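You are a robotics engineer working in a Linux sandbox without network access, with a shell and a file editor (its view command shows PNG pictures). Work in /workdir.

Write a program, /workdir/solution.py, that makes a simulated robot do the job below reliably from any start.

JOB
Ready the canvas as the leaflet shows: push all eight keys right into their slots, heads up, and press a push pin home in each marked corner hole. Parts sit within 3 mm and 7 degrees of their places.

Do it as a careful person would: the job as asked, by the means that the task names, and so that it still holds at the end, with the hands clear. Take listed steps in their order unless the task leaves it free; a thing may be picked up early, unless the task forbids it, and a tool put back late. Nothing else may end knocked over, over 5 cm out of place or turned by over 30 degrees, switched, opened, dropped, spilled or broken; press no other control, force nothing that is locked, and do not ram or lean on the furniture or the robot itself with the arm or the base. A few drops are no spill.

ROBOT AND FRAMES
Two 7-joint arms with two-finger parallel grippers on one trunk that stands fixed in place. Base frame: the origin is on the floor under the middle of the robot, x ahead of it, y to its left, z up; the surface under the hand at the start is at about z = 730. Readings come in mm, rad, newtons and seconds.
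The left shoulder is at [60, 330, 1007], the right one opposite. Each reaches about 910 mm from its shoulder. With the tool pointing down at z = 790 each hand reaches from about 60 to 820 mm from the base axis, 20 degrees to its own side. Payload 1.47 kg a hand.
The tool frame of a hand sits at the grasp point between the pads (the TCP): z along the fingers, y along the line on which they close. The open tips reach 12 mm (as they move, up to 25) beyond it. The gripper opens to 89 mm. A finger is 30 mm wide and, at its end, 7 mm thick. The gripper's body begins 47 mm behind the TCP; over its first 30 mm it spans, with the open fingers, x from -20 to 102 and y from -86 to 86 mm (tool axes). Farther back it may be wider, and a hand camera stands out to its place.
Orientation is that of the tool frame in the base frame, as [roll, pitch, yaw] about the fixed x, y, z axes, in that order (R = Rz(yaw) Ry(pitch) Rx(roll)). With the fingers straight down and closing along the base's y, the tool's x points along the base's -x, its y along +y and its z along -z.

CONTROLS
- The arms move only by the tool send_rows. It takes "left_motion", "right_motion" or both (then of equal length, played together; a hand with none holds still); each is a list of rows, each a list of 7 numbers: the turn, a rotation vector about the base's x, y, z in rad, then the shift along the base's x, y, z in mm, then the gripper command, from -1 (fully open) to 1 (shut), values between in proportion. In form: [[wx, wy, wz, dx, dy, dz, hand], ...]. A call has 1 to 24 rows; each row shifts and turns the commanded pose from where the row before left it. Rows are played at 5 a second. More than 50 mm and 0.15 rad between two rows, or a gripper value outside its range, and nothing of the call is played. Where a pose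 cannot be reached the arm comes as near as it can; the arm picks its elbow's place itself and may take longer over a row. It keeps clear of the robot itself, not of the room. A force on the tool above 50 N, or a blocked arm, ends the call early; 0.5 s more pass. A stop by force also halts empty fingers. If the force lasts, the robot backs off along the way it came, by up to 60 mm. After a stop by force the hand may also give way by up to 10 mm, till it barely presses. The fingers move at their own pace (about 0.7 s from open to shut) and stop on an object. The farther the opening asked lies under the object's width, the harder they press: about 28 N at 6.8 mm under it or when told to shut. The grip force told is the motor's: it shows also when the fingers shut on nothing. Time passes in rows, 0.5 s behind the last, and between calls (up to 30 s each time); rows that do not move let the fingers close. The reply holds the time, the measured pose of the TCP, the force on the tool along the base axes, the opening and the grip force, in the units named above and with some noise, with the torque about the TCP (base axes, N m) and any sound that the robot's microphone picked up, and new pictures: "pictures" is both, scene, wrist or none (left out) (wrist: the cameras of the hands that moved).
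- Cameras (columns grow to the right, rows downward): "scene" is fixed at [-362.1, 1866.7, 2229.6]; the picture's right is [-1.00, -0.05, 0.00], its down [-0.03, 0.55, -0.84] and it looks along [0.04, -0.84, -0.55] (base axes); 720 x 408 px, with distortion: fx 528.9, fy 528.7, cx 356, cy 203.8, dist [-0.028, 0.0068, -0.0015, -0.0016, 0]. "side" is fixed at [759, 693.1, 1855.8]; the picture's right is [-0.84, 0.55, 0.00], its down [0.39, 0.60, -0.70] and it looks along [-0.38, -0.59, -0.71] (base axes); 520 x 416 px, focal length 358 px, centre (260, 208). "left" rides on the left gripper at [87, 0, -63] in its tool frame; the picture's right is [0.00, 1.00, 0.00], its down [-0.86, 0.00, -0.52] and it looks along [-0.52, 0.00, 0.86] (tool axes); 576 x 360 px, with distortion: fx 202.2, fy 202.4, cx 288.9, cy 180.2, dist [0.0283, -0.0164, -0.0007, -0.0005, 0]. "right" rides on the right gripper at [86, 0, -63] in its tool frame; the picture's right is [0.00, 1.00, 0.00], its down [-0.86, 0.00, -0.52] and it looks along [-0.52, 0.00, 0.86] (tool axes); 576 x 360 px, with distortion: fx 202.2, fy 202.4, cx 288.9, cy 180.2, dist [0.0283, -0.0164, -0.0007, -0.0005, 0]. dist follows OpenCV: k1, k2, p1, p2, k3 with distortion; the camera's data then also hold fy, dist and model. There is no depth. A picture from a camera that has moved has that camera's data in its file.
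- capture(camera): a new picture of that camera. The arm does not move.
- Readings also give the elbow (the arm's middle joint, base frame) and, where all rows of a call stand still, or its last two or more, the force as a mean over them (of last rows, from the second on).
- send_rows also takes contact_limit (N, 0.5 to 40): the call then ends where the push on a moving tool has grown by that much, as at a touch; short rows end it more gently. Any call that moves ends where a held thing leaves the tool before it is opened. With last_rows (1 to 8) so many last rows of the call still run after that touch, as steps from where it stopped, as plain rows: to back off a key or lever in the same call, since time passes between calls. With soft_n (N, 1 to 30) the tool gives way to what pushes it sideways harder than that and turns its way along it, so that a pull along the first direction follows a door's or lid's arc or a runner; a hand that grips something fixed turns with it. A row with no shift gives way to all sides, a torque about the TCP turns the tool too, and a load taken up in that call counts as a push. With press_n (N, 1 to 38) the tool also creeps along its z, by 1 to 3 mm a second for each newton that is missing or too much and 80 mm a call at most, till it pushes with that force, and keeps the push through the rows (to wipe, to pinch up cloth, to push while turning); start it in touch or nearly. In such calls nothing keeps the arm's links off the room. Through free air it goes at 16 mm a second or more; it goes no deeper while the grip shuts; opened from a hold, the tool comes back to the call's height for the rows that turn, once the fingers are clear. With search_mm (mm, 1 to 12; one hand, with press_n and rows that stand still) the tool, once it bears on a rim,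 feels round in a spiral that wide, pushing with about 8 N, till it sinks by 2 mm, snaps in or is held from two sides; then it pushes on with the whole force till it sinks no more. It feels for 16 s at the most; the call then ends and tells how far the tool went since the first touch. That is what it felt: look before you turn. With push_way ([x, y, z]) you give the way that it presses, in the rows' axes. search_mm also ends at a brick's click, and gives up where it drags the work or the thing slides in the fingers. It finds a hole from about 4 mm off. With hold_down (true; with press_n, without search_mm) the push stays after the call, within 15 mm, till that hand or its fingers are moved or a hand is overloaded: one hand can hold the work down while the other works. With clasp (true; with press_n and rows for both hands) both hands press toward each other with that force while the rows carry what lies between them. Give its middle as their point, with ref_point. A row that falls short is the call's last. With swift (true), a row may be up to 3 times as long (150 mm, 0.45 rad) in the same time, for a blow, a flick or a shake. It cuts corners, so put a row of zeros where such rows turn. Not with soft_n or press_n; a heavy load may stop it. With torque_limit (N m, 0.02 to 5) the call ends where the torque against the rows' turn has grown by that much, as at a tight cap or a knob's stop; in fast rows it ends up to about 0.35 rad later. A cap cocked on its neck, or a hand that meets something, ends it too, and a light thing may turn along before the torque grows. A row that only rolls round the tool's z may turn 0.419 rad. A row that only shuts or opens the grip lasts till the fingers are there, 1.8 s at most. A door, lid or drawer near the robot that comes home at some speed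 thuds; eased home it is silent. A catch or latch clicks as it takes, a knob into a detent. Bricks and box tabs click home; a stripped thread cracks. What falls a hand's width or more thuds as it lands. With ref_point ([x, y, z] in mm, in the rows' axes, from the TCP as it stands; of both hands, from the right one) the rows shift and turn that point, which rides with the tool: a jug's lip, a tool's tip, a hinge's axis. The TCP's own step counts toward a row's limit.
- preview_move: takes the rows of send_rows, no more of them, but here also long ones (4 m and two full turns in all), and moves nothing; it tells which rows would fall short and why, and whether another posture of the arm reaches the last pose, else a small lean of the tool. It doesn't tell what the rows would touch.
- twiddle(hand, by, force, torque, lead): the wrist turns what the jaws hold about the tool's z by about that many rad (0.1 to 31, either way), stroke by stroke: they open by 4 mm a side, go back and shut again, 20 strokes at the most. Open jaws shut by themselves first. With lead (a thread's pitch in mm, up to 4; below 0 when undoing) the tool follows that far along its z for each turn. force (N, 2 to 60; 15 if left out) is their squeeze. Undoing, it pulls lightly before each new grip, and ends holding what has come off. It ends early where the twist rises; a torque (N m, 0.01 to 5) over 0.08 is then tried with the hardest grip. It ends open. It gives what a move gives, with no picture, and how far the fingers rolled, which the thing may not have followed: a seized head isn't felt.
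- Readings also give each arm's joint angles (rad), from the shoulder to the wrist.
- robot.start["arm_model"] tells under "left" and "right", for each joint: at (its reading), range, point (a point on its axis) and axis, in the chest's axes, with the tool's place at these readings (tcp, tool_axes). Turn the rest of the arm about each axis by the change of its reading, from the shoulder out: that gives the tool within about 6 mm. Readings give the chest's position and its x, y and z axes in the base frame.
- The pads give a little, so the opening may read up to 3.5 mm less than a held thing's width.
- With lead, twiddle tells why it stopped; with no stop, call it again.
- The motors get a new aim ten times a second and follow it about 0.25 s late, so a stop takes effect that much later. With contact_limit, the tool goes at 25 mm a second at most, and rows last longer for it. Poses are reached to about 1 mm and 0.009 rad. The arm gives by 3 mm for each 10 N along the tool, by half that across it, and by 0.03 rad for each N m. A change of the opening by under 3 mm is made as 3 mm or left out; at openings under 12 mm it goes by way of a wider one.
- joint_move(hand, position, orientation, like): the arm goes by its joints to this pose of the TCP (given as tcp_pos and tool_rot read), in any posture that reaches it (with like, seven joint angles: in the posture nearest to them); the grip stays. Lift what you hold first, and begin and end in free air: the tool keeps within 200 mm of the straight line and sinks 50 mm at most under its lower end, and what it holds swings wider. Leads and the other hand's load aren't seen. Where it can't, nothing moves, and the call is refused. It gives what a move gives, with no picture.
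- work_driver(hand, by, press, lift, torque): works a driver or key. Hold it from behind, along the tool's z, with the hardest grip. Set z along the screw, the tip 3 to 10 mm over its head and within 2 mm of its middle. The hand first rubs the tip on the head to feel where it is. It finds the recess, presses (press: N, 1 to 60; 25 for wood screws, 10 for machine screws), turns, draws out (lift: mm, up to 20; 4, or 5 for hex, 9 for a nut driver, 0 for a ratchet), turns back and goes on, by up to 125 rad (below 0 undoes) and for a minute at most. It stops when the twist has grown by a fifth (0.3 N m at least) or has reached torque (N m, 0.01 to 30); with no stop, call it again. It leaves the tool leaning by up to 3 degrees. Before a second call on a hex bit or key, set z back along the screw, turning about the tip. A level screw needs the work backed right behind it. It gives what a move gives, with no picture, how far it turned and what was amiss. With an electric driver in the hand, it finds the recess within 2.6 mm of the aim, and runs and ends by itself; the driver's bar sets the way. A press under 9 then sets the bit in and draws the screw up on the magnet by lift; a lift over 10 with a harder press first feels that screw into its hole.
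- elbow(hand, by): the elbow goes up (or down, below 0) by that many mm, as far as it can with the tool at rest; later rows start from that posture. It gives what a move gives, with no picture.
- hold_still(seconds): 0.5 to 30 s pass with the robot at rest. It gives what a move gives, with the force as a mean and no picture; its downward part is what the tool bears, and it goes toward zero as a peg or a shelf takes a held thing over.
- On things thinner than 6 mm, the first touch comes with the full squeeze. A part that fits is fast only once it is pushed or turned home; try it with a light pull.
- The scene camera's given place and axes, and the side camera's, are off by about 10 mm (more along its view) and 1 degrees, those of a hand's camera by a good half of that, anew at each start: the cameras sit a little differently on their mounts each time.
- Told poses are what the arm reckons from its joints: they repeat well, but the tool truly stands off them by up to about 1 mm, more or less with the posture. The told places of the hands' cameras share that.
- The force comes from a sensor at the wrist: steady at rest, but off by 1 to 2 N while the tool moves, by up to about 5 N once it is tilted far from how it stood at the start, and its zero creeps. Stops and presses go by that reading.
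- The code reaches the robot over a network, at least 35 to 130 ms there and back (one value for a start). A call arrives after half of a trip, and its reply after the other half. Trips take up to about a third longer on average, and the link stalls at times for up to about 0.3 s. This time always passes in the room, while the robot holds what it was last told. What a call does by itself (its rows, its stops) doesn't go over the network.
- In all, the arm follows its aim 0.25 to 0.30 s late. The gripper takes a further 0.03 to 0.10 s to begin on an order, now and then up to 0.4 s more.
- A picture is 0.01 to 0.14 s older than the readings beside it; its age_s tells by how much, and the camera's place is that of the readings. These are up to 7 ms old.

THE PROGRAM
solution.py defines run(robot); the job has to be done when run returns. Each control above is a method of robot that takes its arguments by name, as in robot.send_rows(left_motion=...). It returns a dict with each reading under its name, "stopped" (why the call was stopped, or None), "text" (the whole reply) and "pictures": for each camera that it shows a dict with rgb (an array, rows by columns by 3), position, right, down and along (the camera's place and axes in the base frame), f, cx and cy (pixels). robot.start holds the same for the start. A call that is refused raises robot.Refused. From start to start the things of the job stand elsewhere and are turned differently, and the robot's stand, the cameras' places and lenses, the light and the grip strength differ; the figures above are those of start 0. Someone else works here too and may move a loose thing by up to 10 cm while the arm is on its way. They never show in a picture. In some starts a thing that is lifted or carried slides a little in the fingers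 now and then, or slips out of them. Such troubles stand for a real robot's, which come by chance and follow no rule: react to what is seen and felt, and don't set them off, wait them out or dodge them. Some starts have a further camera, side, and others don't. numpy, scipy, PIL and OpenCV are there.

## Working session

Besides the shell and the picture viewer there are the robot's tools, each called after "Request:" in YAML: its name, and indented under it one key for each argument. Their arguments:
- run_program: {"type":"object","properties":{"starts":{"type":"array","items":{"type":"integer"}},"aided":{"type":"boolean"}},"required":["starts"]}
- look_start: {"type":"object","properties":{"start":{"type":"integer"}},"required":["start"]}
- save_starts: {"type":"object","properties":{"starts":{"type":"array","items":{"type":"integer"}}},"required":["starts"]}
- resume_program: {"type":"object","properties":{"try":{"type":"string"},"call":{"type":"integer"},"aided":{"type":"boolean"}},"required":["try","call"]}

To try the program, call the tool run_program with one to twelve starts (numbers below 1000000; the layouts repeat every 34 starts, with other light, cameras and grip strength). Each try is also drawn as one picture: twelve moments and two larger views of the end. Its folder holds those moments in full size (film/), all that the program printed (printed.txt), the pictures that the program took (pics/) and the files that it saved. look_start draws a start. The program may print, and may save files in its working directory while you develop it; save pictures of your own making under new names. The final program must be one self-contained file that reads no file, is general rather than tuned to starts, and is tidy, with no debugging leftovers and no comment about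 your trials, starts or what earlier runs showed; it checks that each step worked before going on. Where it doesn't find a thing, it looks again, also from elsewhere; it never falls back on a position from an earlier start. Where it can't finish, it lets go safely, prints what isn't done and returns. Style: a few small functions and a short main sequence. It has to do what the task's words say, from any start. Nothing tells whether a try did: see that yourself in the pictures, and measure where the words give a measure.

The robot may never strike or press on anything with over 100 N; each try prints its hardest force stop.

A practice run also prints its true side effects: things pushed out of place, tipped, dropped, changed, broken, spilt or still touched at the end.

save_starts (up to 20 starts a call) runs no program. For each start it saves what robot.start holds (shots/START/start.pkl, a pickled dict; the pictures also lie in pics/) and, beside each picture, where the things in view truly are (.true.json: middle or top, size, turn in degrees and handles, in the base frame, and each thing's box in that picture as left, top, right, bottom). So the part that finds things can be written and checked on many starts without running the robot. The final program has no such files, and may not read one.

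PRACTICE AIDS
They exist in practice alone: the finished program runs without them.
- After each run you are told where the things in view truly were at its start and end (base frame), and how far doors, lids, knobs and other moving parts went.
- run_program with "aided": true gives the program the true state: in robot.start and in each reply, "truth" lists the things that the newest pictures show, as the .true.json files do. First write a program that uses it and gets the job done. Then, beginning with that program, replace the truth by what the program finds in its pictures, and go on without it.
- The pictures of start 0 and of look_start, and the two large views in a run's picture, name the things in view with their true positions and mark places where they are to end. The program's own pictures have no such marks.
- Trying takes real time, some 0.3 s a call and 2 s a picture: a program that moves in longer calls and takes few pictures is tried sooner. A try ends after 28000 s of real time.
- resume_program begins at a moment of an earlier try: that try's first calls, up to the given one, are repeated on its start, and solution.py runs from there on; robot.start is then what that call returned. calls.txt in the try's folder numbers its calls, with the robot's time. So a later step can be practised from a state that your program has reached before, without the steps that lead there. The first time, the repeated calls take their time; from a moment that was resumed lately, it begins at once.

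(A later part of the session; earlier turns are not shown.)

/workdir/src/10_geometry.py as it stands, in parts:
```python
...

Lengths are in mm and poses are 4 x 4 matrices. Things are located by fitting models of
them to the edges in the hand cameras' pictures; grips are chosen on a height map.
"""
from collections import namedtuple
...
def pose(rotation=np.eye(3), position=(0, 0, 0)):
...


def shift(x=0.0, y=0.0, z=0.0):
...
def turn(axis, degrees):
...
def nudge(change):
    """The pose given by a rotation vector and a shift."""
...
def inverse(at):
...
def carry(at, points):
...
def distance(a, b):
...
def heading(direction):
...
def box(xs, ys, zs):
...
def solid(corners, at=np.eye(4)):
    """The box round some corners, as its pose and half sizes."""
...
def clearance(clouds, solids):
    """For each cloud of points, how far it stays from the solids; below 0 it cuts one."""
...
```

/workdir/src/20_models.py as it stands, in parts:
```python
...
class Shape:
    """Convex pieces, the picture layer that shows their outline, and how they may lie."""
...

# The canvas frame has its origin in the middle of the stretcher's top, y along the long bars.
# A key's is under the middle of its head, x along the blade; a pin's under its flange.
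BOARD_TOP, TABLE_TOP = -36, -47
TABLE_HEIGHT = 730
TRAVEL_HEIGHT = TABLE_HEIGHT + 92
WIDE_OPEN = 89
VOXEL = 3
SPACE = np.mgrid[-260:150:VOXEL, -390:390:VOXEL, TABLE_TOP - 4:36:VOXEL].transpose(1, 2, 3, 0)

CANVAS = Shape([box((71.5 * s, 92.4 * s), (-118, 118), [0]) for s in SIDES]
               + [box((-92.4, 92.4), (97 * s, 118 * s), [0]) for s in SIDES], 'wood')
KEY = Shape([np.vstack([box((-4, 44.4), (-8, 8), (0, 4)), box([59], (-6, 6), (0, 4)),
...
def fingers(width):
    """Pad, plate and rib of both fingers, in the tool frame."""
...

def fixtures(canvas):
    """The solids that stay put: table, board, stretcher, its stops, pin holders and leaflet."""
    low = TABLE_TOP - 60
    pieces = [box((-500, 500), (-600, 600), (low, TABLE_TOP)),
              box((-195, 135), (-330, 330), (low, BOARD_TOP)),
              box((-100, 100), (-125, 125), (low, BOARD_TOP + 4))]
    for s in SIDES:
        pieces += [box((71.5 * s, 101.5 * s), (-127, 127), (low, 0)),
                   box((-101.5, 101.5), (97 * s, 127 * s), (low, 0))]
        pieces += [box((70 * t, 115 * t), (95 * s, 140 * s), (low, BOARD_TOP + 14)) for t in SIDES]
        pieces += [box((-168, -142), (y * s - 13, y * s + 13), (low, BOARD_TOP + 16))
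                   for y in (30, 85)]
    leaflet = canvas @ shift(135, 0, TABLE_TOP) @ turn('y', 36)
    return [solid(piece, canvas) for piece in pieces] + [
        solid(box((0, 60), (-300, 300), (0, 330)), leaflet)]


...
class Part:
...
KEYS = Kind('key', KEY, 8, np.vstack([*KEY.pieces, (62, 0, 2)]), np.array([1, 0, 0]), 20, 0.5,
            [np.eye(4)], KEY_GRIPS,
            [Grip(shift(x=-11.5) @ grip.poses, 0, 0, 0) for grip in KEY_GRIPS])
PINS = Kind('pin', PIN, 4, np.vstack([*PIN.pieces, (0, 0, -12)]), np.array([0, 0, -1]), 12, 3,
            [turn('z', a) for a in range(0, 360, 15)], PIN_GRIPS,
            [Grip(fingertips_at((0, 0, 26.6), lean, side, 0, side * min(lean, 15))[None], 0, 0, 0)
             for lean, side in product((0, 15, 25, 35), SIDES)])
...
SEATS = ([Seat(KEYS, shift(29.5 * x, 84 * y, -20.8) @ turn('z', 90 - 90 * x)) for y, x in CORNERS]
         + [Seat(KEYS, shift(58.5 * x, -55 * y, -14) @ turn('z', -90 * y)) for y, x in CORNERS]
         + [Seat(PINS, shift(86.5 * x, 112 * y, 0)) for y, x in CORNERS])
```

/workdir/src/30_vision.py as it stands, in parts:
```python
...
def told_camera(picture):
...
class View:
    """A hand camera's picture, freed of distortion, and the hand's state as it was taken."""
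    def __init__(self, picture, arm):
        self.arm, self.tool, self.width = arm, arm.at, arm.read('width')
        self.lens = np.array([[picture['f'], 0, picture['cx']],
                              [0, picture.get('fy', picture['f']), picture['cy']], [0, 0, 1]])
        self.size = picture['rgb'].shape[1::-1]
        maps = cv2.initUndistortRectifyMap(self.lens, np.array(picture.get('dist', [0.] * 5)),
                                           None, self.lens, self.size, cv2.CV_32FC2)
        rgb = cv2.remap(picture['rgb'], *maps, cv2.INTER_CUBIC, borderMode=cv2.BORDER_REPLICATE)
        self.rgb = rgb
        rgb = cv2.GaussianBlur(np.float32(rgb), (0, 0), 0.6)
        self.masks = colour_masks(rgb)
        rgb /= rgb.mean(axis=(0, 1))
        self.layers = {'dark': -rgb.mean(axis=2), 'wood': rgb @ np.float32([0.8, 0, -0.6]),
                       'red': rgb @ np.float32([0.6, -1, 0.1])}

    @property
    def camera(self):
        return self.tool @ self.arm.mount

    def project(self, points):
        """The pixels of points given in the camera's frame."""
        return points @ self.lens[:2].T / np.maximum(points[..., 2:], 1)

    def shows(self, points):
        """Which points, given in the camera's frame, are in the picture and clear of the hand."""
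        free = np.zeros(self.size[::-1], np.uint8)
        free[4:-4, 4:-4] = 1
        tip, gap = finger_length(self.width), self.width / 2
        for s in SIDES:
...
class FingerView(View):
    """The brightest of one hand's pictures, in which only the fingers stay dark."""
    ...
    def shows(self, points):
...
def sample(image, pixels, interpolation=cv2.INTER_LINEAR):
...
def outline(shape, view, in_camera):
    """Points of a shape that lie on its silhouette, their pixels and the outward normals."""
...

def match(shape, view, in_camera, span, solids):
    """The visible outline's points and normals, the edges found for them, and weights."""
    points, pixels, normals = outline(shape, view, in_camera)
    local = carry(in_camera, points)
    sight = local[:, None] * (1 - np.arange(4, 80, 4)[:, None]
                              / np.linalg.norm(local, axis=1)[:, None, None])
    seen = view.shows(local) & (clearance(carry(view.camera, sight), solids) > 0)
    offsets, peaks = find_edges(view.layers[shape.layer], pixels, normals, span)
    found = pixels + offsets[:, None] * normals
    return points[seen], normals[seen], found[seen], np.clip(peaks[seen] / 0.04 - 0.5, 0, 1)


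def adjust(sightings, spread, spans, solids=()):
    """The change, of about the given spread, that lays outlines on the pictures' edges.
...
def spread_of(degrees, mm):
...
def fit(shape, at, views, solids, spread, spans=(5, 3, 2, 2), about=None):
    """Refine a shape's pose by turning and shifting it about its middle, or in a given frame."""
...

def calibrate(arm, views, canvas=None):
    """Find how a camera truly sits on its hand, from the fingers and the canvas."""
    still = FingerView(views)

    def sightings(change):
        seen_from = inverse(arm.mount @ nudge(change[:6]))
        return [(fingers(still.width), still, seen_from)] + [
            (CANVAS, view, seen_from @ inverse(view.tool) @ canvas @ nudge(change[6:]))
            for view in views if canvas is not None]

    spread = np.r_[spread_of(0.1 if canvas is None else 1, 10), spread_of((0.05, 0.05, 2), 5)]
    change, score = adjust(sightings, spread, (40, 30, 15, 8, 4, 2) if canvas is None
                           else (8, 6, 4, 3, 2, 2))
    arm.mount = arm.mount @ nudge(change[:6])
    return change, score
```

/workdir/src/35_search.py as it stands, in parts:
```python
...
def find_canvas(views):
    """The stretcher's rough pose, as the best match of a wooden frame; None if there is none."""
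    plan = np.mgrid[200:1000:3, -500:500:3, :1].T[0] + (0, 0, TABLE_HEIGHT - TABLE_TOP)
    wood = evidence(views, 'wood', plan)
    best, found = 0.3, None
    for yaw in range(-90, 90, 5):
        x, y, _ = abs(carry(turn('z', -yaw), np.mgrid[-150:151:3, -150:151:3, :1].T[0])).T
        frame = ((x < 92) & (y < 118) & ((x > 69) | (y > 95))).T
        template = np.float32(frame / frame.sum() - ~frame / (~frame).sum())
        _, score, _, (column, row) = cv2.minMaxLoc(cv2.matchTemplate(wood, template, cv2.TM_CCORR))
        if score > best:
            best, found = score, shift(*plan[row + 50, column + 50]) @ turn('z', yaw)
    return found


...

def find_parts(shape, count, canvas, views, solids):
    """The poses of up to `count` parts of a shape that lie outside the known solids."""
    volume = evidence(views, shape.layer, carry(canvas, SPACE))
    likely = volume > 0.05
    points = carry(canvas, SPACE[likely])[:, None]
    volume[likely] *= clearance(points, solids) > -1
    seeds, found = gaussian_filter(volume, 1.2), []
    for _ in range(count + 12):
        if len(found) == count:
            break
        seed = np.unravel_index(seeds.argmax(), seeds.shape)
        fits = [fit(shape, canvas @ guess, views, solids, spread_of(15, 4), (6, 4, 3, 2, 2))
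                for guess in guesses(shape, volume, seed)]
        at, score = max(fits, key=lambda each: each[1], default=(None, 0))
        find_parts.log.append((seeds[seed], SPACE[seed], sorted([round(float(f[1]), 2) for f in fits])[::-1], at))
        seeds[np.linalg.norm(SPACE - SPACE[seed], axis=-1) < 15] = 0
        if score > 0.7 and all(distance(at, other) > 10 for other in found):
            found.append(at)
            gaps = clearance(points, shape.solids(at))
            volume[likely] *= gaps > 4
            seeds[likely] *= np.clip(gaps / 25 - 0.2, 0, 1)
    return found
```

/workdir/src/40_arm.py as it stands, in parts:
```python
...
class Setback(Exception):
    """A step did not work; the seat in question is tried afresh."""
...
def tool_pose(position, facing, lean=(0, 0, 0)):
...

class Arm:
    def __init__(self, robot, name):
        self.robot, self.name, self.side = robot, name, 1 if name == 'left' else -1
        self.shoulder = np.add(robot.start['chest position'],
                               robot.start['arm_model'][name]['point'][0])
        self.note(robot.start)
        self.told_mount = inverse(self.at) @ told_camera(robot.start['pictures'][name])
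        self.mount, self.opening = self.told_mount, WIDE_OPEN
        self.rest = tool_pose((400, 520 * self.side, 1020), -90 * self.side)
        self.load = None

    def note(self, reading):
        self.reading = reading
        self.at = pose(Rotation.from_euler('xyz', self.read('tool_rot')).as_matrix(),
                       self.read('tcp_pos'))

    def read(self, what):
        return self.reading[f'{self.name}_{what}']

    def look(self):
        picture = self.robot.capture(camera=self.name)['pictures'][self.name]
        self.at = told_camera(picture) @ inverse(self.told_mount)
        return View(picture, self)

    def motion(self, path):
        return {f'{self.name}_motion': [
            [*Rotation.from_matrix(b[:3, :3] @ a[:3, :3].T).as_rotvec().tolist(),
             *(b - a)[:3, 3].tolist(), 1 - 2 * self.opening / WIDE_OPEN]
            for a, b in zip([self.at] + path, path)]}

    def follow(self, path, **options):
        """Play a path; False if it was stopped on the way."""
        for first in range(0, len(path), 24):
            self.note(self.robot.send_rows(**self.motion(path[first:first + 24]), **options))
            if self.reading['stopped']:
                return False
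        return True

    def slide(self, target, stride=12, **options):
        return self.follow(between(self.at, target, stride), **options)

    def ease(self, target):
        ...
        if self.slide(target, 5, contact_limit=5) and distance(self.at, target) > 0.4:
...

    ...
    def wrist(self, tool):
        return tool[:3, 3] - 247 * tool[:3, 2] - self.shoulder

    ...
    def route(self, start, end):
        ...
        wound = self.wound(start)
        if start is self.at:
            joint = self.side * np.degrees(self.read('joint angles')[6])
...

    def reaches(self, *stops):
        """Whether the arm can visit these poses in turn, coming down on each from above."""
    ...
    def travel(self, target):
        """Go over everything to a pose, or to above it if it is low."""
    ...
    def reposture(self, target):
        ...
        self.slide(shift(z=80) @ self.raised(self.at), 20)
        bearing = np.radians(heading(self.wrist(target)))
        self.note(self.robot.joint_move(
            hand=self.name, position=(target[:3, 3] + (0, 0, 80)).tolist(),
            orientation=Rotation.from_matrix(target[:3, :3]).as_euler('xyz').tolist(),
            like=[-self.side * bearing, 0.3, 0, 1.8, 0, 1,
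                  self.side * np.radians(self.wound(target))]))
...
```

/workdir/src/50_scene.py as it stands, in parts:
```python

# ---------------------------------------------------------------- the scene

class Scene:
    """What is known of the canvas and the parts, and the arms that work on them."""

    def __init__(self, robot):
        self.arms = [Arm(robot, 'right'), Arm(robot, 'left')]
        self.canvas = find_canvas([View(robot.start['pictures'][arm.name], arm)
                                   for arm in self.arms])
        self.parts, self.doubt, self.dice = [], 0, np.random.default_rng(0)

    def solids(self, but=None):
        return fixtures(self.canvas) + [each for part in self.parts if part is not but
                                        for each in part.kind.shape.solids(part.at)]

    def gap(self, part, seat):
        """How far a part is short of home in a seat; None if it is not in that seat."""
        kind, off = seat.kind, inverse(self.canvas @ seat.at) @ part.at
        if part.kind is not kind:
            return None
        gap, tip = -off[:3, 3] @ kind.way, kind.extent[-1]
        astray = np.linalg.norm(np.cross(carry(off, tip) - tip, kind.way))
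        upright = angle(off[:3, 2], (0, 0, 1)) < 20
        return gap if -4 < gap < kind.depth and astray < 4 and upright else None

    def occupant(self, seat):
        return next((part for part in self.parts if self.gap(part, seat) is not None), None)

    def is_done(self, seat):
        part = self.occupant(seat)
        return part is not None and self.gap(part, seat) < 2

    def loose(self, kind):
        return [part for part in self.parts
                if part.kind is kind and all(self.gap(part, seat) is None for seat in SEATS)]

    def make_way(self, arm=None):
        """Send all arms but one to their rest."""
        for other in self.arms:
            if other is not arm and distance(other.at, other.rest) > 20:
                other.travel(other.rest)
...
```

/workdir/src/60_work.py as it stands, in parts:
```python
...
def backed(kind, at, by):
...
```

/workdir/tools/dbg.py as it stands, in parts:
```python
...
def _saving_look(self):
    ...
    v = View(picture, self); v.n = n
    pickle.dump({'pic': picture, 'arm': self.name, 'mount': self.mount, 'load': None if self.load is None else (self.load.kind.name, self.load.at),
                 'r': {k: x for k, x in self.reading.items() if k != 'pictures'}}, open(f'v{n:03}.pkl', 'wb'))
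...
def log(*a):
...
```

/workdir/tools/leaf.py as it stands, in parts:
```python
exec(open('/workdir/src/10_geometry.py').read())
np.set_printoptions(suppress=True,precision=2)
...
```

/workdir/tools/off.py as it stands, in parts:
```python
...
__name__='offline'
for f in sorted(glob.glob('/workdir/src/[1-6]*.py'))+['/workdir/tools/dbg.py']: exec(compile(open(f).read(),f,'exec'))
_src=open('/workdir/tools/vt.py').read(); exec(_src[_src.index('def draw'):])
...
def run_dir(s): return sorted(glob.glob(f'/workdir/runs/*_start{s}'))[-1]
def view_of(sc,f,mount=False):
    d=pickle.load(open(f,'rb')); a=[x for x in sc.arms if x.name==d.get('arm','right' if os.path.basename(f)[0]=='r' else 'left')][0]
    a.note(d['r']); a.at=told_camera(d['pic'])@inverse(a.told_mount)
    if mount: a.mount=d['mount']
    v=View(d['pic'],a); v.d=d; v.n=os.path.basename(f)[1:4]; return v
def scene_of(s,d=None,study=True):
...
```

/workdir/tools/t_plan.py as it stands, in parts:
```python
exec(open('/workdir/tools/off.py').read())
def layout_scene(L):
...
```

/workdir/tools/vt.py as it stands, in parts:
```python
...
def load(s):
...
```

```bash
cd /workdir && cp -r src src_v1 && python3 - <<'EOF'
import re
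p='src/10_geometry.py'; s=open(p).read()
s=s.replace('''Lengths are in mm and poses are 4 x 4 matrices. Things are located by fitting models of
them to the edges in the hand cameras' pictures; grips are chosen on a height map.
''','''Things are located by fitting models of them to the edges in the hand cameras' pictures.
Lengths are in mm. Poses are 4 x 4 matrices in the canvas's frame, which has its origin in
the middle of the stretcher's top, y along the long bars and z up.
''')
open(p,'w').write(s)

p='src/20_models.py'; s=open(p).read()
s=s.replace('''# The canvas frame has its origin in the middle of the stretcher's top, y along the long bars.
# A key's is under the middle of its head, x along the blade; a pin's under its flange.
BOARD_TOP, TABLE_TOP = -36, -47
TABLE_HEIGHT = 730
TRAVEL_HEIGHT = TABLE_HEIGHT + 92
''','''BOARD_TOP, TABLE_TOP, TRAVEL_HEIGHT = -36, -47, 45
TABLE_HEIGHT = 730
''')
s=s.replace('''
CANVAS = Shape(''','''
# A key's origin is under the middle of its head, x along the blade; a pin's is under its flange.
CANVAS = Shape(''')
s=s.replace('def fixtures(canvas):','def fixtures():')
s=s.replace('''    leaflet = canvas @ shift(135, 0, TABLE_TOP) @ turn('y', 36)
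    return [solid(piece, canvas) for piece in pieces] + [
        solid(box((0, 60), (-300, 300), (0, 330)), leaflet)]
''','''    leaflet = solid(box((0, 60), (-300, 300), (0, 330)), shift(135, 0, TABLE_TOP) @ turn('y', 36))
    return [*map(solid, pieces), leaflet]
''')
open(p,'w').write(s)

p='src/30_vision.py'; s=open(p).read()
s=s.replace("self.arm, self.tool, self.width = arm, arm.at, arm.read('width')","self.arm, self.told, self.width = arm, arm.told, arm.read('width')")
s=s.replace('''    @property
    def camera(self):''','''    @property
    def tool(self):
        return self.arm.base @ self.told

    @property
    def camera(self):''')
s=s.replace('''def match(shape, view, in_camera, span, solids):
    """The visible outline's points and normals, the edges found for them, and weights."""
    points, pixels, normals = outline(shape, view, in_camera)
    local = carry(in_camera, points)
    sight = local[:, None] * (1 - np.arange(4, 80, 4)[:, None]
                              / np.linalg.norm(local, axis=1)[:, None, None])
    seen = view.shows(local) & (clearance(carry(view.camera, sight), solids) > 0)
''','''def in_sight(view, points, solids):
    """Which points, given in the camera's frame, are shown and not hidden by a solid."""
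    lines = points[:, None] * (1 - np.arange(4, 80, 4)[:, None]
                               / np.linalg.norm(points, axis=1)[:, None, None])
    return view.shows(points) & (clearance(carry(view.camera, lines), solids) > 0)


def match(shape, view, in_camera, span, solids):
    """The visible outline's points and normals, the edges found for them, and weights."""
    points, pixels, normals = outline(shape, view, in_camera)
    seen = in_sight(view, carry(in_camera, points), solids)
''')
s=s[:s.index('def calibrate')]+'''def calibrate(arm, views, with_canvas):
    """Find how a camera truly sits on its hand, from the fingers and perhaps the canvas."""
    still = FingerView(views)

    def sightings(change):
        seen_from = inverse(arm.mount @ nudge(change[:6]))
        return [(fingers(still.width), still, seen_from)] + [
            (CANVAS, view, seen_from @ inverse(view.tool) @ nudge(change[6:]))
            for view in views if with_canvas]

    spread = np.r_[spread_of(1 if with_canvas else 0.1, 10), spread_of((0.05, 0.05, 2), 5)]
    change, _ = adjust(sightings, spread,
                       (8, 6, 4, 3, 2, 2) if with_canvas else (40, 30, 15, 8, 4, 2))
    arm.mount = arm.mount @ nudge(change[:6])
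'''
open(p,'w').write(s)

p='src/35_search.py'; s=open(p).read()
s=s.replace("plan = np.mgrid[200:1000:3, -500:500:3, :1].T[0] + (0, 0, TABLE_HEIGHT - TABLE_TOP)","plan = np.mgrid[-400:450:3, -500:500:3, :1].T[0]")
s=s.replace("def find_parts(shape, count, canvas, views, solids):","def find_parts(shape, count, views, solids):")
s=s.replace("carry(canvas, SPACE))","SPACE)").replace("carry(canvas, SPACE[likely])[:, None]","SPACE[likely][:, None]").replace("canvas @ guess","guess")
s+='''

def gauge(kind, home, views, solids):
    """How far a part is short of its home, from where its outline ends; None if it isn't there."""
    gaps, profiles, colours = np.arange(-6, kind.depth + 2, 0.25), [], []
    for view in views:
        in_camera = inverse(view.camera) @ home
        points, pixels, normals = outline(kind.shape, view, in_camera)
        tracks = carry(in_camera, points[:, None] - gaps[:, None] * kind.way)
        speeds = ((view.project(carry(in_camera, points - kind.way)) - pixels) * normals).sum(axis=1)
        rear = ((speeds > 0.4) & (points @ kind.way < (kind.extent @ kind.way).min() + 3)
                & in_sight(view, carry(in_camera, points), solids) & view.shows(tracks)[:, 8:40].all(axis=1))
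        profiles += [*sample(view.layers[kind.shape.layer], view.project(tracks))[rear]]
        colours += [*sample(view.masks[kind.shape.layer], view.project(tracks))[rear]]
    if len(profiles) < 4:
        gauge.last = 0, 0, 0, len(profiles)
        return None
    fall = -gaussian_filter1d(np.mean(profiles, axis=0), 2, order=1)
    colour = np.mean(colours, axis=0)
    end = 10 + fall[10:-10].argmax()
    gauge.last = gaps[end], fall[end] * 4, colour[end - 10], colour[end + 10], len(profiles)
    return gaps[end] if colour[end - 10] - colour[end + 10] > 0.3 else None
'''
open(p,'w').write(s)

p='src/40_arm.py'; s=open(p).read()
a=s.index('class Arm:'); b=s.index('    def follow(')
s=s[:a]+'''class Arm:
    """An arm; `base` is the robot's base as it reckons it, `load` the part in its tool frame."""

    def __init__(self, robot, name):
        self.robot, self.name, self.side = robot, name, 1 if name == 'left' else -1
        self.base = shift(x=-550, z=TABLE_TOP - TABLE_HEIGHT)
        self.shoulder = np.add(robot.start['chest position'],
                               robot.start['arm_model'][name]['point'][0])
        self.note(robot.start)
        self.mount = self.told_mount = inverse(self.told) @ told_camera(robot.start['pictures'][name])
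        self.opening, self.load = WIDE_OPEN, None

    @property
    def at(self):
        return self.base @ self.told

    @property
    def rest(self):
        return self.base @ tool_pose((400, 520 * self.side, 1020), -90 * self.side)

    def note(self, reading):
        self.reading = reading
        self.told = pose(Rotation.from_euler('xyz', self.read('tool_rot')).as_matrix(),
                         self.read('tcp_pos'))

    def read(self, what):
        return self.reading[f'{self.name}_{what}']

    def look(self):
        picture = self.robot.capture(camera=self.name)['pictures'][self.name]
        self.told = told_camera(picture) @ inverse(self.told_mount)
        return View(picture, self)

    def motion(self, path):
        path = inverse(self.base) @ np.array([self.at] + path)
        return {f'{self.name}_motion': [
            [*Rotation.from_matrix(b[:3, :3] @ a[:3, :3].T).as_rotvec().tolist(),
             *(b - a)[:3, 3].tolist(), 1 - 2 * self.opening / WIDE_OPEN]
            for a, b in zip(path, path[1:])]}

'''+s[b:]
s=s.replace("247 * tool[:3, 2] - self.shoulder","247 * tool[:3, 2] - carry(self.base, self.shoulder)")
s=s.replace("if start is self.at:","if np.allclose(start, self.at):")
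s=s.replace('''        bearing = np.radians(heading(self.wrist(target)))
        self.note(self.robot.joint_move(
            hand=self.name, position=(target[:3, 3] + (0, 0, 80)).tolist(),
            orientation=Rotation.from_matrix(target[:3, :3]).as_euler('xyz').tolist(),
''','''        above = inverse(self.base) @ shift(z=80) @ target
        bearing = np.radians(heading(self.wrist(target) @ self.base[:3, :3]))
        self.note(self.robot.joint_move(
            hand=self.name, position=above[:3, 3].tolist(),
            orientation=Rotation.from_matrix(above[:3, :3]).as_euler('xyz').tolist(),
''')
open(p,'w').write(s)

open('src/50_scene.py','w').write('''

# ---------------------------------------------------------------- the scene

class Scene:
    """The arms, the loose parts, and for each seat how far its part is short of home."""

    def __init__(self, robot):
        self.arms = [Arm(robot, 'right'), Arm(robot, 'left')]
        self.parts, self.gaps = [], [None] * len(SEATS)
        self.doubt, self.dice = 0, np.random.default_rng(0)
        self.centre([View(robot.start['pictures'][arm.name], arm) for arm in self.arms])

    def solids(self, but=None):
        seated = [Part(seat.kind, backed(seat.kind, seat.at, gap))
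                  for seat, gap in zip(SEATS, self.gaps) if gap is not None and seat is not but]
        return fixtures() + [each for part in seated + self.parts if part is not but
                             for each in part.kind.shape.solids(part.at)]

    def centre(self, views):
        """Move the origin to about where the canvas is seen; False if it isn't."""
        canvas = find_canvas(views)
        if canvas is not None:
            for arm in self.arms:
                arm.base = inverse(canvas) @ arm.base
        return canvas is not None

    def make_way(self, arm=None):
        """Send all arms but one to their rest."""
        for other in self.arms:
            if other is not arm and distance(other.at, other.rest) > 20:
                other.travel(other.rest)

    def tour(self, arm):
        """Pictures of this arm's half of the table, from all sides."""
        self.make_way(arm)
        arm.opening, views = WIDE_OPEN, []
        for x, y, facing in ((-200, -50, -90), (-100, 130, -90), (20, 330, 90), (-110, 150, 90)):
            tool = tool_pose((x, y * arm.side, 185), facing * arm.side) @ shift(*-arm.told_mount[:3, 3])
            if arm.reaches(tool):
                arm.travel(tool)
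                views.append(arm.look())
        return views

    def survey(self):
        """Look the table over with both hands, and locate the canvas and every part anew."""
        self.study([self.tour(arm) for arm in self.arms])

    def study(self, tours):
        views = sum(tours, [])
        fresh = [(arm, tour) for arm, tour in zip(self.arms, tours) if arm.mount is arm.told_mount]
        for arm, tour in fresh:
            calibrate(arm, tour, with_canvas=False)
        if not self.centre(views):
            raise Setback('the canvas is not to be seen')
        for arm, tour in fresh:
            calibrate(arm, tour, with_canvas=True)
        for arm, tour in zip(self.arms, tours):
            canvas, score = fit(CANVAS, np.eye(4), tour, (), spread_of((0.05, 0.05, 2), 5), (8, 5, 3, 2, 2))
            arm.base = inverse(canvas) @ arm.base
            log(f'survey {arm.name} {score:.2f}', inverse(arm.base)[:3, 3], f'{-heading(arm.base[:3, 0]):.2f}')
        self.parts = []
        self.gaps = [gauge(seat.kind, seat.at, views, fixtures()) for seat in SEATS]
        for kind in (PINS, KEYS):
            missing = sum(seat.kind is kind and gap is None for seat, gap in zip(SEATS, self.gaps))
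            self.parts += [Part(kind, at)
                           for at in find_parts(kind.shape, missing, views, self.solids())]
        log('gaps', self.gaps, 'loose', [part.kind.name[0] for part in self.parts])
''')
p='tools/dbg.py'; s=open(p).read()
s=s.replace("self.at = told_camera","self.told = told_camera").replace("'mount': self.mount,","'mount': self.mount, 'base': self.base,")
open(p,'w').write(s)
p='tools/off.py'; s=open(p).read()
s=s.replace("a.at=told_camera","a.told=told_camera").replace("if mount: a.mount=d['mount']","if mount: a.mount=d['mount']; a.base=d.get('base',a.base)")
open(p,'w').write(s)
EOF
cat > tools/t_gauge.py <<'EOF'
exec(open('/workdir/tools/off.py').read())
def surveys(d):
    fs=sorted(glob.glob(d+'/v*.pkl')); R=[pickle.load(open(f,'rb')) for f in fs]; out=[]; n=0
    while n<len(R)-7:
        if ''.join(r['arm'][0] for r in R[n:n+8])=='rrrrllll' and all(r['r'][r['arm']+'_width']>80 for r in R[n:n+8]): out.append(fs[n:n+8]); n+=8
        else: n+=1
    return out
_fp=find_parts; find_parts=lambda *a:[]; log=lambda *a:None
for s in map(int,sys.argv[1:]):
    d=run_dir(s); sc=scene_of(s,d,True); S=surveys(d)
    for fs in S[::2] or [None]:
        V=[view_of(sc,f) for f in fs] if fs else sc.views; sc.study([V[:4],V[4:]]); o=[]
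        for seat in SEATS:
            g=gauge(seat.kind,seat.at,V,fixtures()); l=gauge.last
            o.append(('%4.1f'%l[0] if g is not None else '  --')+'/%2d/%2d'%(l[1]*100,(l[2]-l[3])*100))
        print(s,V[0].n,' '.join(o),flush=True)
EOF
python3 tools/t_gauge.py 102 109
```

```text
102 000   --/ 1/ 3   --/ 0/ 2   --/ 1/ 1   --/ 0/ 0   --/ 0/-1   --/ 1/ 1   --/ 0/ 0   --/ 0/ 3   --/ 0/ 0   --/ 1/ 0   --/ 0/ 0   --/ 0/ 0
102 024   --/ 8/17   --/ 6/18   --/ 1/ 1   --/ 0/ 0   --/ 0/ 1   --/ 1/ 2   --/ 0/-2   --/ 4/ 7   --/ 0/ 0   --/ 1/ 0   --/ 0/ 0   --/ 0/ 0
102 049   --/ 7/19 -1.2/13/54   --/10/28 -1.2/14/47   --/ 0/ 0   --/ 2/ 7   --/ 0/ 0   --/ 2/ 7   --/ 0/ 0   --/ 1/ 0   --/ 0/ 0   --/ 1/ 0
102 069   --/ 7/17 -1.2/12/47   --/ 9/20 -0.8/13/43   --/ 0/ 0   --/ 2/ 4   --/ 1/ 0   --/ 3/ 5   --/ 0/ 0   --/ 0/ 0   --/ 0/ 0   --/ 0/ 0
102 091   --/ 9/20 -1.0/14/52   --/10/29 -0.2/13/56  0.0/ 6/64   --/ 3/ 4   --/ 0/ 1   --/ 3/ 6   --/ 0/ 0   --/ 0/ 0   --/ 0/ 0   --/ 1/ 0
102 111   --/ 8/21 -1.0/15/44   --/ 9/27 -0.8/12/46  0.0/ 7/63   --/ 2/ 4   --/ 1/ 0   --/ 2/ 3   --/ 0/ 0   --/ 1/ 0   --/ 1/ 0   --/ 0/ 0
102 132   --/ 8/19 -1.2/12/50   --/ 9/29 -0.5/12/43  0.0/ 8/69 -0.5/26/31   --/ 1/ 2   --/ 2/ 6   --/ 0/ 0   --/ 1/ 0   --/ 1/ 0   --/ 1/ 0
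102 152   --/ 7/16 -1.2/12/47   --/ 9/26 -0.5/10/42  1.2/ 5/54   --/24/27   --/ 1/ 0   --/ 2/ 6   --/ 0/ 0   --/ 0/ 0   --/ 1/ 1   --/ 1/ 0
102 174   --/ 6/19 -1.0/13/56   --/ 9/23 -0.8/11/42  0.8/ 6/69 -1.0/25/30  1.5/ 6/59   --/16/20   --/ 0/ 0   --/ 1/ 0   --/ 1/ 0   --/ 1/ 0
102 190   --/ 6/21 -1.0/12/50   --/ 9/19 -0.5/10/39  0.5/ 5/62 -0.8/26/32  0.0/ 7/67   --/16/18   --/ 0/ 0   --/ 0/ 0   --/ 1/ 0   --/ 1/ 0
102 218   --/ 7/18 -1.0/13/53   --/10/19 -0.5/11/42  0.8/ 6/70 -0.2/28/35  0.5/ 7/62   --/18/21  0.2/23/98   --/ 1/ 0   --/ 1/ 0   --/ 1/ 0
102 234   --/ 6/17 -1.0/14/51   --/ 9/19 -0.5/10/40  0.8/ 6/63  0.2/28/40  0.8/ 6/58   --/19/22  0.5/23/95   --/ 1/ 0   --/ 1/ 0   --/ 1/ 0
102 250   --/ 7/19 -1.2/13/51   --/ 8/22 -0.5/10/39  0.5/ 5/63 -0.2/29/38  0.0/ 6/67   --/20/26  0.2/26/95   --/ 0/ 0   --/ 1/ 0   --/ 1/ 0
102 266   --/ 7/16 -1.0/13/49   --/ 8/22 -0.8/12/46  1.0/ 5/66 -0.2/27/38  0.0/ 7/63   --/20/26  0.0/26/94   --/ 1/ 0   --/ 0/ 0   --/ 1/ 0
102 282   --/ 7/17 -1.0/12/54   --/ 9/23 -0.5/10/41  0.8/ 5/72 -1.0/25/36  0.8/ 6/63   --/20/27  0.5/21/95   --/ 0/ 0   --/ 1/ 0   --/ 1/ 0
102 298   --/ 7/23 -1.2/11/48   --/ 8/19  0.0/10/38 -0.8/ 6/61 -0.2/27/41  0.5/ 7/69   --/21/23  0.2/21/95   --/ 1/ 0   --/ 0/ 0   --/ 1/ 0
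102 314   --/ 7/19 -1.0/12/48   --/ 8/21 -0.8/13/44 -0.5/ 6/69 -0.2/28/44  0.5/ 6/65   --/23/27  0.2/25/95   --/ 1/ 0   --/ 1/ 0   --/ 1/ 0
109 000   --/ 0/ 0   --/ 0/ 3   --/ 0/ 0   --/ 0/ 1   --/ 0/ 0   --/ 1/ 4   --/ 0/ 1   --/ 0/ 3   --/ 0/ 0   --/ 1/ 0   --/ 0/ 0   --/ 0/ 0
109 023   --/ 6/29 -1.0/10/36   --/ 1/ 0   --/ 0/ 0   --/ 0/ 0   --/ 1/ 3   --/ 0/-1   --/ 1/ 4   --/ 0/ 0   --/ 0/ 0   --/ 0/ 0   --/ 0/ 0
109 043  0.5/ 5/32 -0.5/ 9/37   --/ 1/ 1   --/ 0/ 0   --/ 0/ 0   --/ 1/ 2   --/ 0/-1   --/ 1/ 5   --/ 0/ 0   --/ 0/ 0   --/ 0/ 0   --/ 0/ 0
109 064   --/ 5/27 -0.8/10/39   --/ 7/18   --/ 0/ 0   --/ 0/ 0   --/ 1/ 3   --/ 0/-1   --/ 1/ 3   --/ 0/ 0   --/ 0/ 0   --/ 0/ 0   --/ 0/ 0
109 084   --/ 5/28 -1.0/10/37   --/ 7/25   --/ 0/-1   --/ 0/ 1   --/ 0/ 1   --/ 0/-1   --/ 1/ 1   --/ 0/ 0   --/ 0/ 0   --/ 0/ 0   --/ 0/ 0
109 104  0.2/ 6/32 -1.0/10/36   --/ 7/23 -1.0/ 8/47   --/ 0/ 0   --/ 1/ 1   --/ 0/ 0   --/ 1/ 4   --/ 0/ 0   --/ 0/ 0   --/ 0/ 0   --/ 0/ 0
109 120  0.2/ 5/31 -1.0/10/37   --/ 7/26 -1.2/ 8/48   --/ 0/ 0   --/ 1/ 0   --/ 0/ 0   --/ 1/ 2   --/ 0/ 0   --/ 0/ 0   --/ 0/ 0   --/ 0/ 0
109 139   --/ 6/27 -1.2/10/34   --/ 7/28 -1.0/ 9/52   --/ 0/ 0   --/17/28   --/ 0/-1   --/ 2/ 6   --/ 0/ 0   --/ 0/ 0   --/ 0/ 0   --/ 0/ 0
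109 155  0.0/ 5/30 -1.0/10/40   --/ 7/26 -1.0/ 8/49   --/ 0/-1  0.2/21/32   --/ 0/-1   --/ 1/ 2   --/ 0/ 0   --/ 0/ 0   --/ 0/ 0   --/ 0/ 0
109 174  0.2/ 5/31 -1.0/ 9/37   --/ 8/25 -1.2/ 9/51   --/ 0/ 0   --/18/29 -0.8/ 7/62   --/ 1/ 3   --/ 0/ 0   --/ 0/ 0   --/ 0/ 0   --/ 0/ 0
109 190 -0.2/ 6/30 -1.0/10/38   --/ 7/28 -1.5/ 9/55   --/ 0/ 0  0.2/18/33 -0.8/ 7/62   --/ 1/ 1   --/ 0/ 0   --/ 0/ 0   --/ 0/ 0   --/ 0/ 0
109 206  0.0/ 5/32 -1.0/10/40   --/ 7/23 -1.2/ 8/48   --/ 0/ 0  0.2/19/30 -1.0/ 6/61   --/ 1/ 3   --/ 0/ 0   --/ 0/ 0   --/ 0/ 0   --/ 0/ 0
109 222  0.5/ 5/30 -0.8/10/35   --/ 7/21 -1.5/ 8/49   --/ 0/-1   --/18/29 -1.0/ 7/62   --/ 1/ 2   --/ 0/ 0   --/ 0/ 0   --/ 0/ 0   --/ 0/ 0
109 238  0.0/ 6/31 -1.0/10/36   --/ 7/23 -1.5/ 8/46   --/ 0/ 0   --/18/29 -0.8/ 6/60   --/ 1/ 2   --/ 0/ 0   --/ 0/ 0   --/ 0/ 0   --/ 0/ 0
109 262  0.5/ 5/30 -1.0/10/38   --/ 7/21 -1.0/ 8/49   --/ 0/-1   --/18/28 -1.0/ 7/62   --/ 1/ 6   --/ 0/ 0   --/ 0/ 0   --/ 0/ 0   --/ 0/ 0
109 286   --/ 5/27 -1.0/10/43 -0.5/ 7/31 -1.0/ 7/45   --/ 0/ 0   --/17/25 -1.0/ 8/65   --/ 1/ 4   --/ 0/ 0   --/ 0/ 0   --/ 0/ 0   --/ 1/ 0
109 310   --/ 5/28 -0.8/10/39   --/ 7/22 -1.0/ 7/46   --/ 0/ 0  0.2/18/31 -1.0/ 6/65   --/ 1/ 3   --/ 0/ 0   --/ 0/ 0  0.5/15/87   --/ 0/ 0
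109 326   --/ 5/28 -1.0/ 9/37   --/ 7/23 -1.0/ 8/45   --/ 0/ 0   --/19/29 -1.0/ 7/64   --/ 1/ 2   --/ 0/ 0   --/ 0/ 0  0.8/14/85   --/ 0/ 0
```

```bash
cd /workdir && cat > /tmp/t.py <<'EOF'
exec(open('/workdir/tools/off.py').read())
rows=[]
for s,n in ((102,317),(102,314),(102,162),(109,329),(109,22)):
    d=run_dir(s); sc=scene_of(s,d,False); v=view_of(sc,f'{d}/v{n:03}.pkl')
    rgb=cv2.GaussianBlur(np.float32(v.rgb),(0,0),.6)
    logs=np.log(rgb+15); logs-=np.median(logs[::4,::4],axis=(0,1))
    warm=logs@np.float32([1,0,-1])
    g=lambda m:cv2.cvtColor(np.uint8(np.clip(m,0,1)*255),cv2.COLOR_GRAY2BGR)
    ref=np.log(np.percentile(rgb.mean(2),80)+15); L=np.log(rgb+15)
    rows.append(np.hstack([v.rgb[...,::-1],g(v.masks['dark']),g(warm*2+.5)]))
cv2.imwrite('/workdir/view/a.png',np.vstack(rows))
EOF
python3 /tmp/t.py
```

```text
(no output)
```

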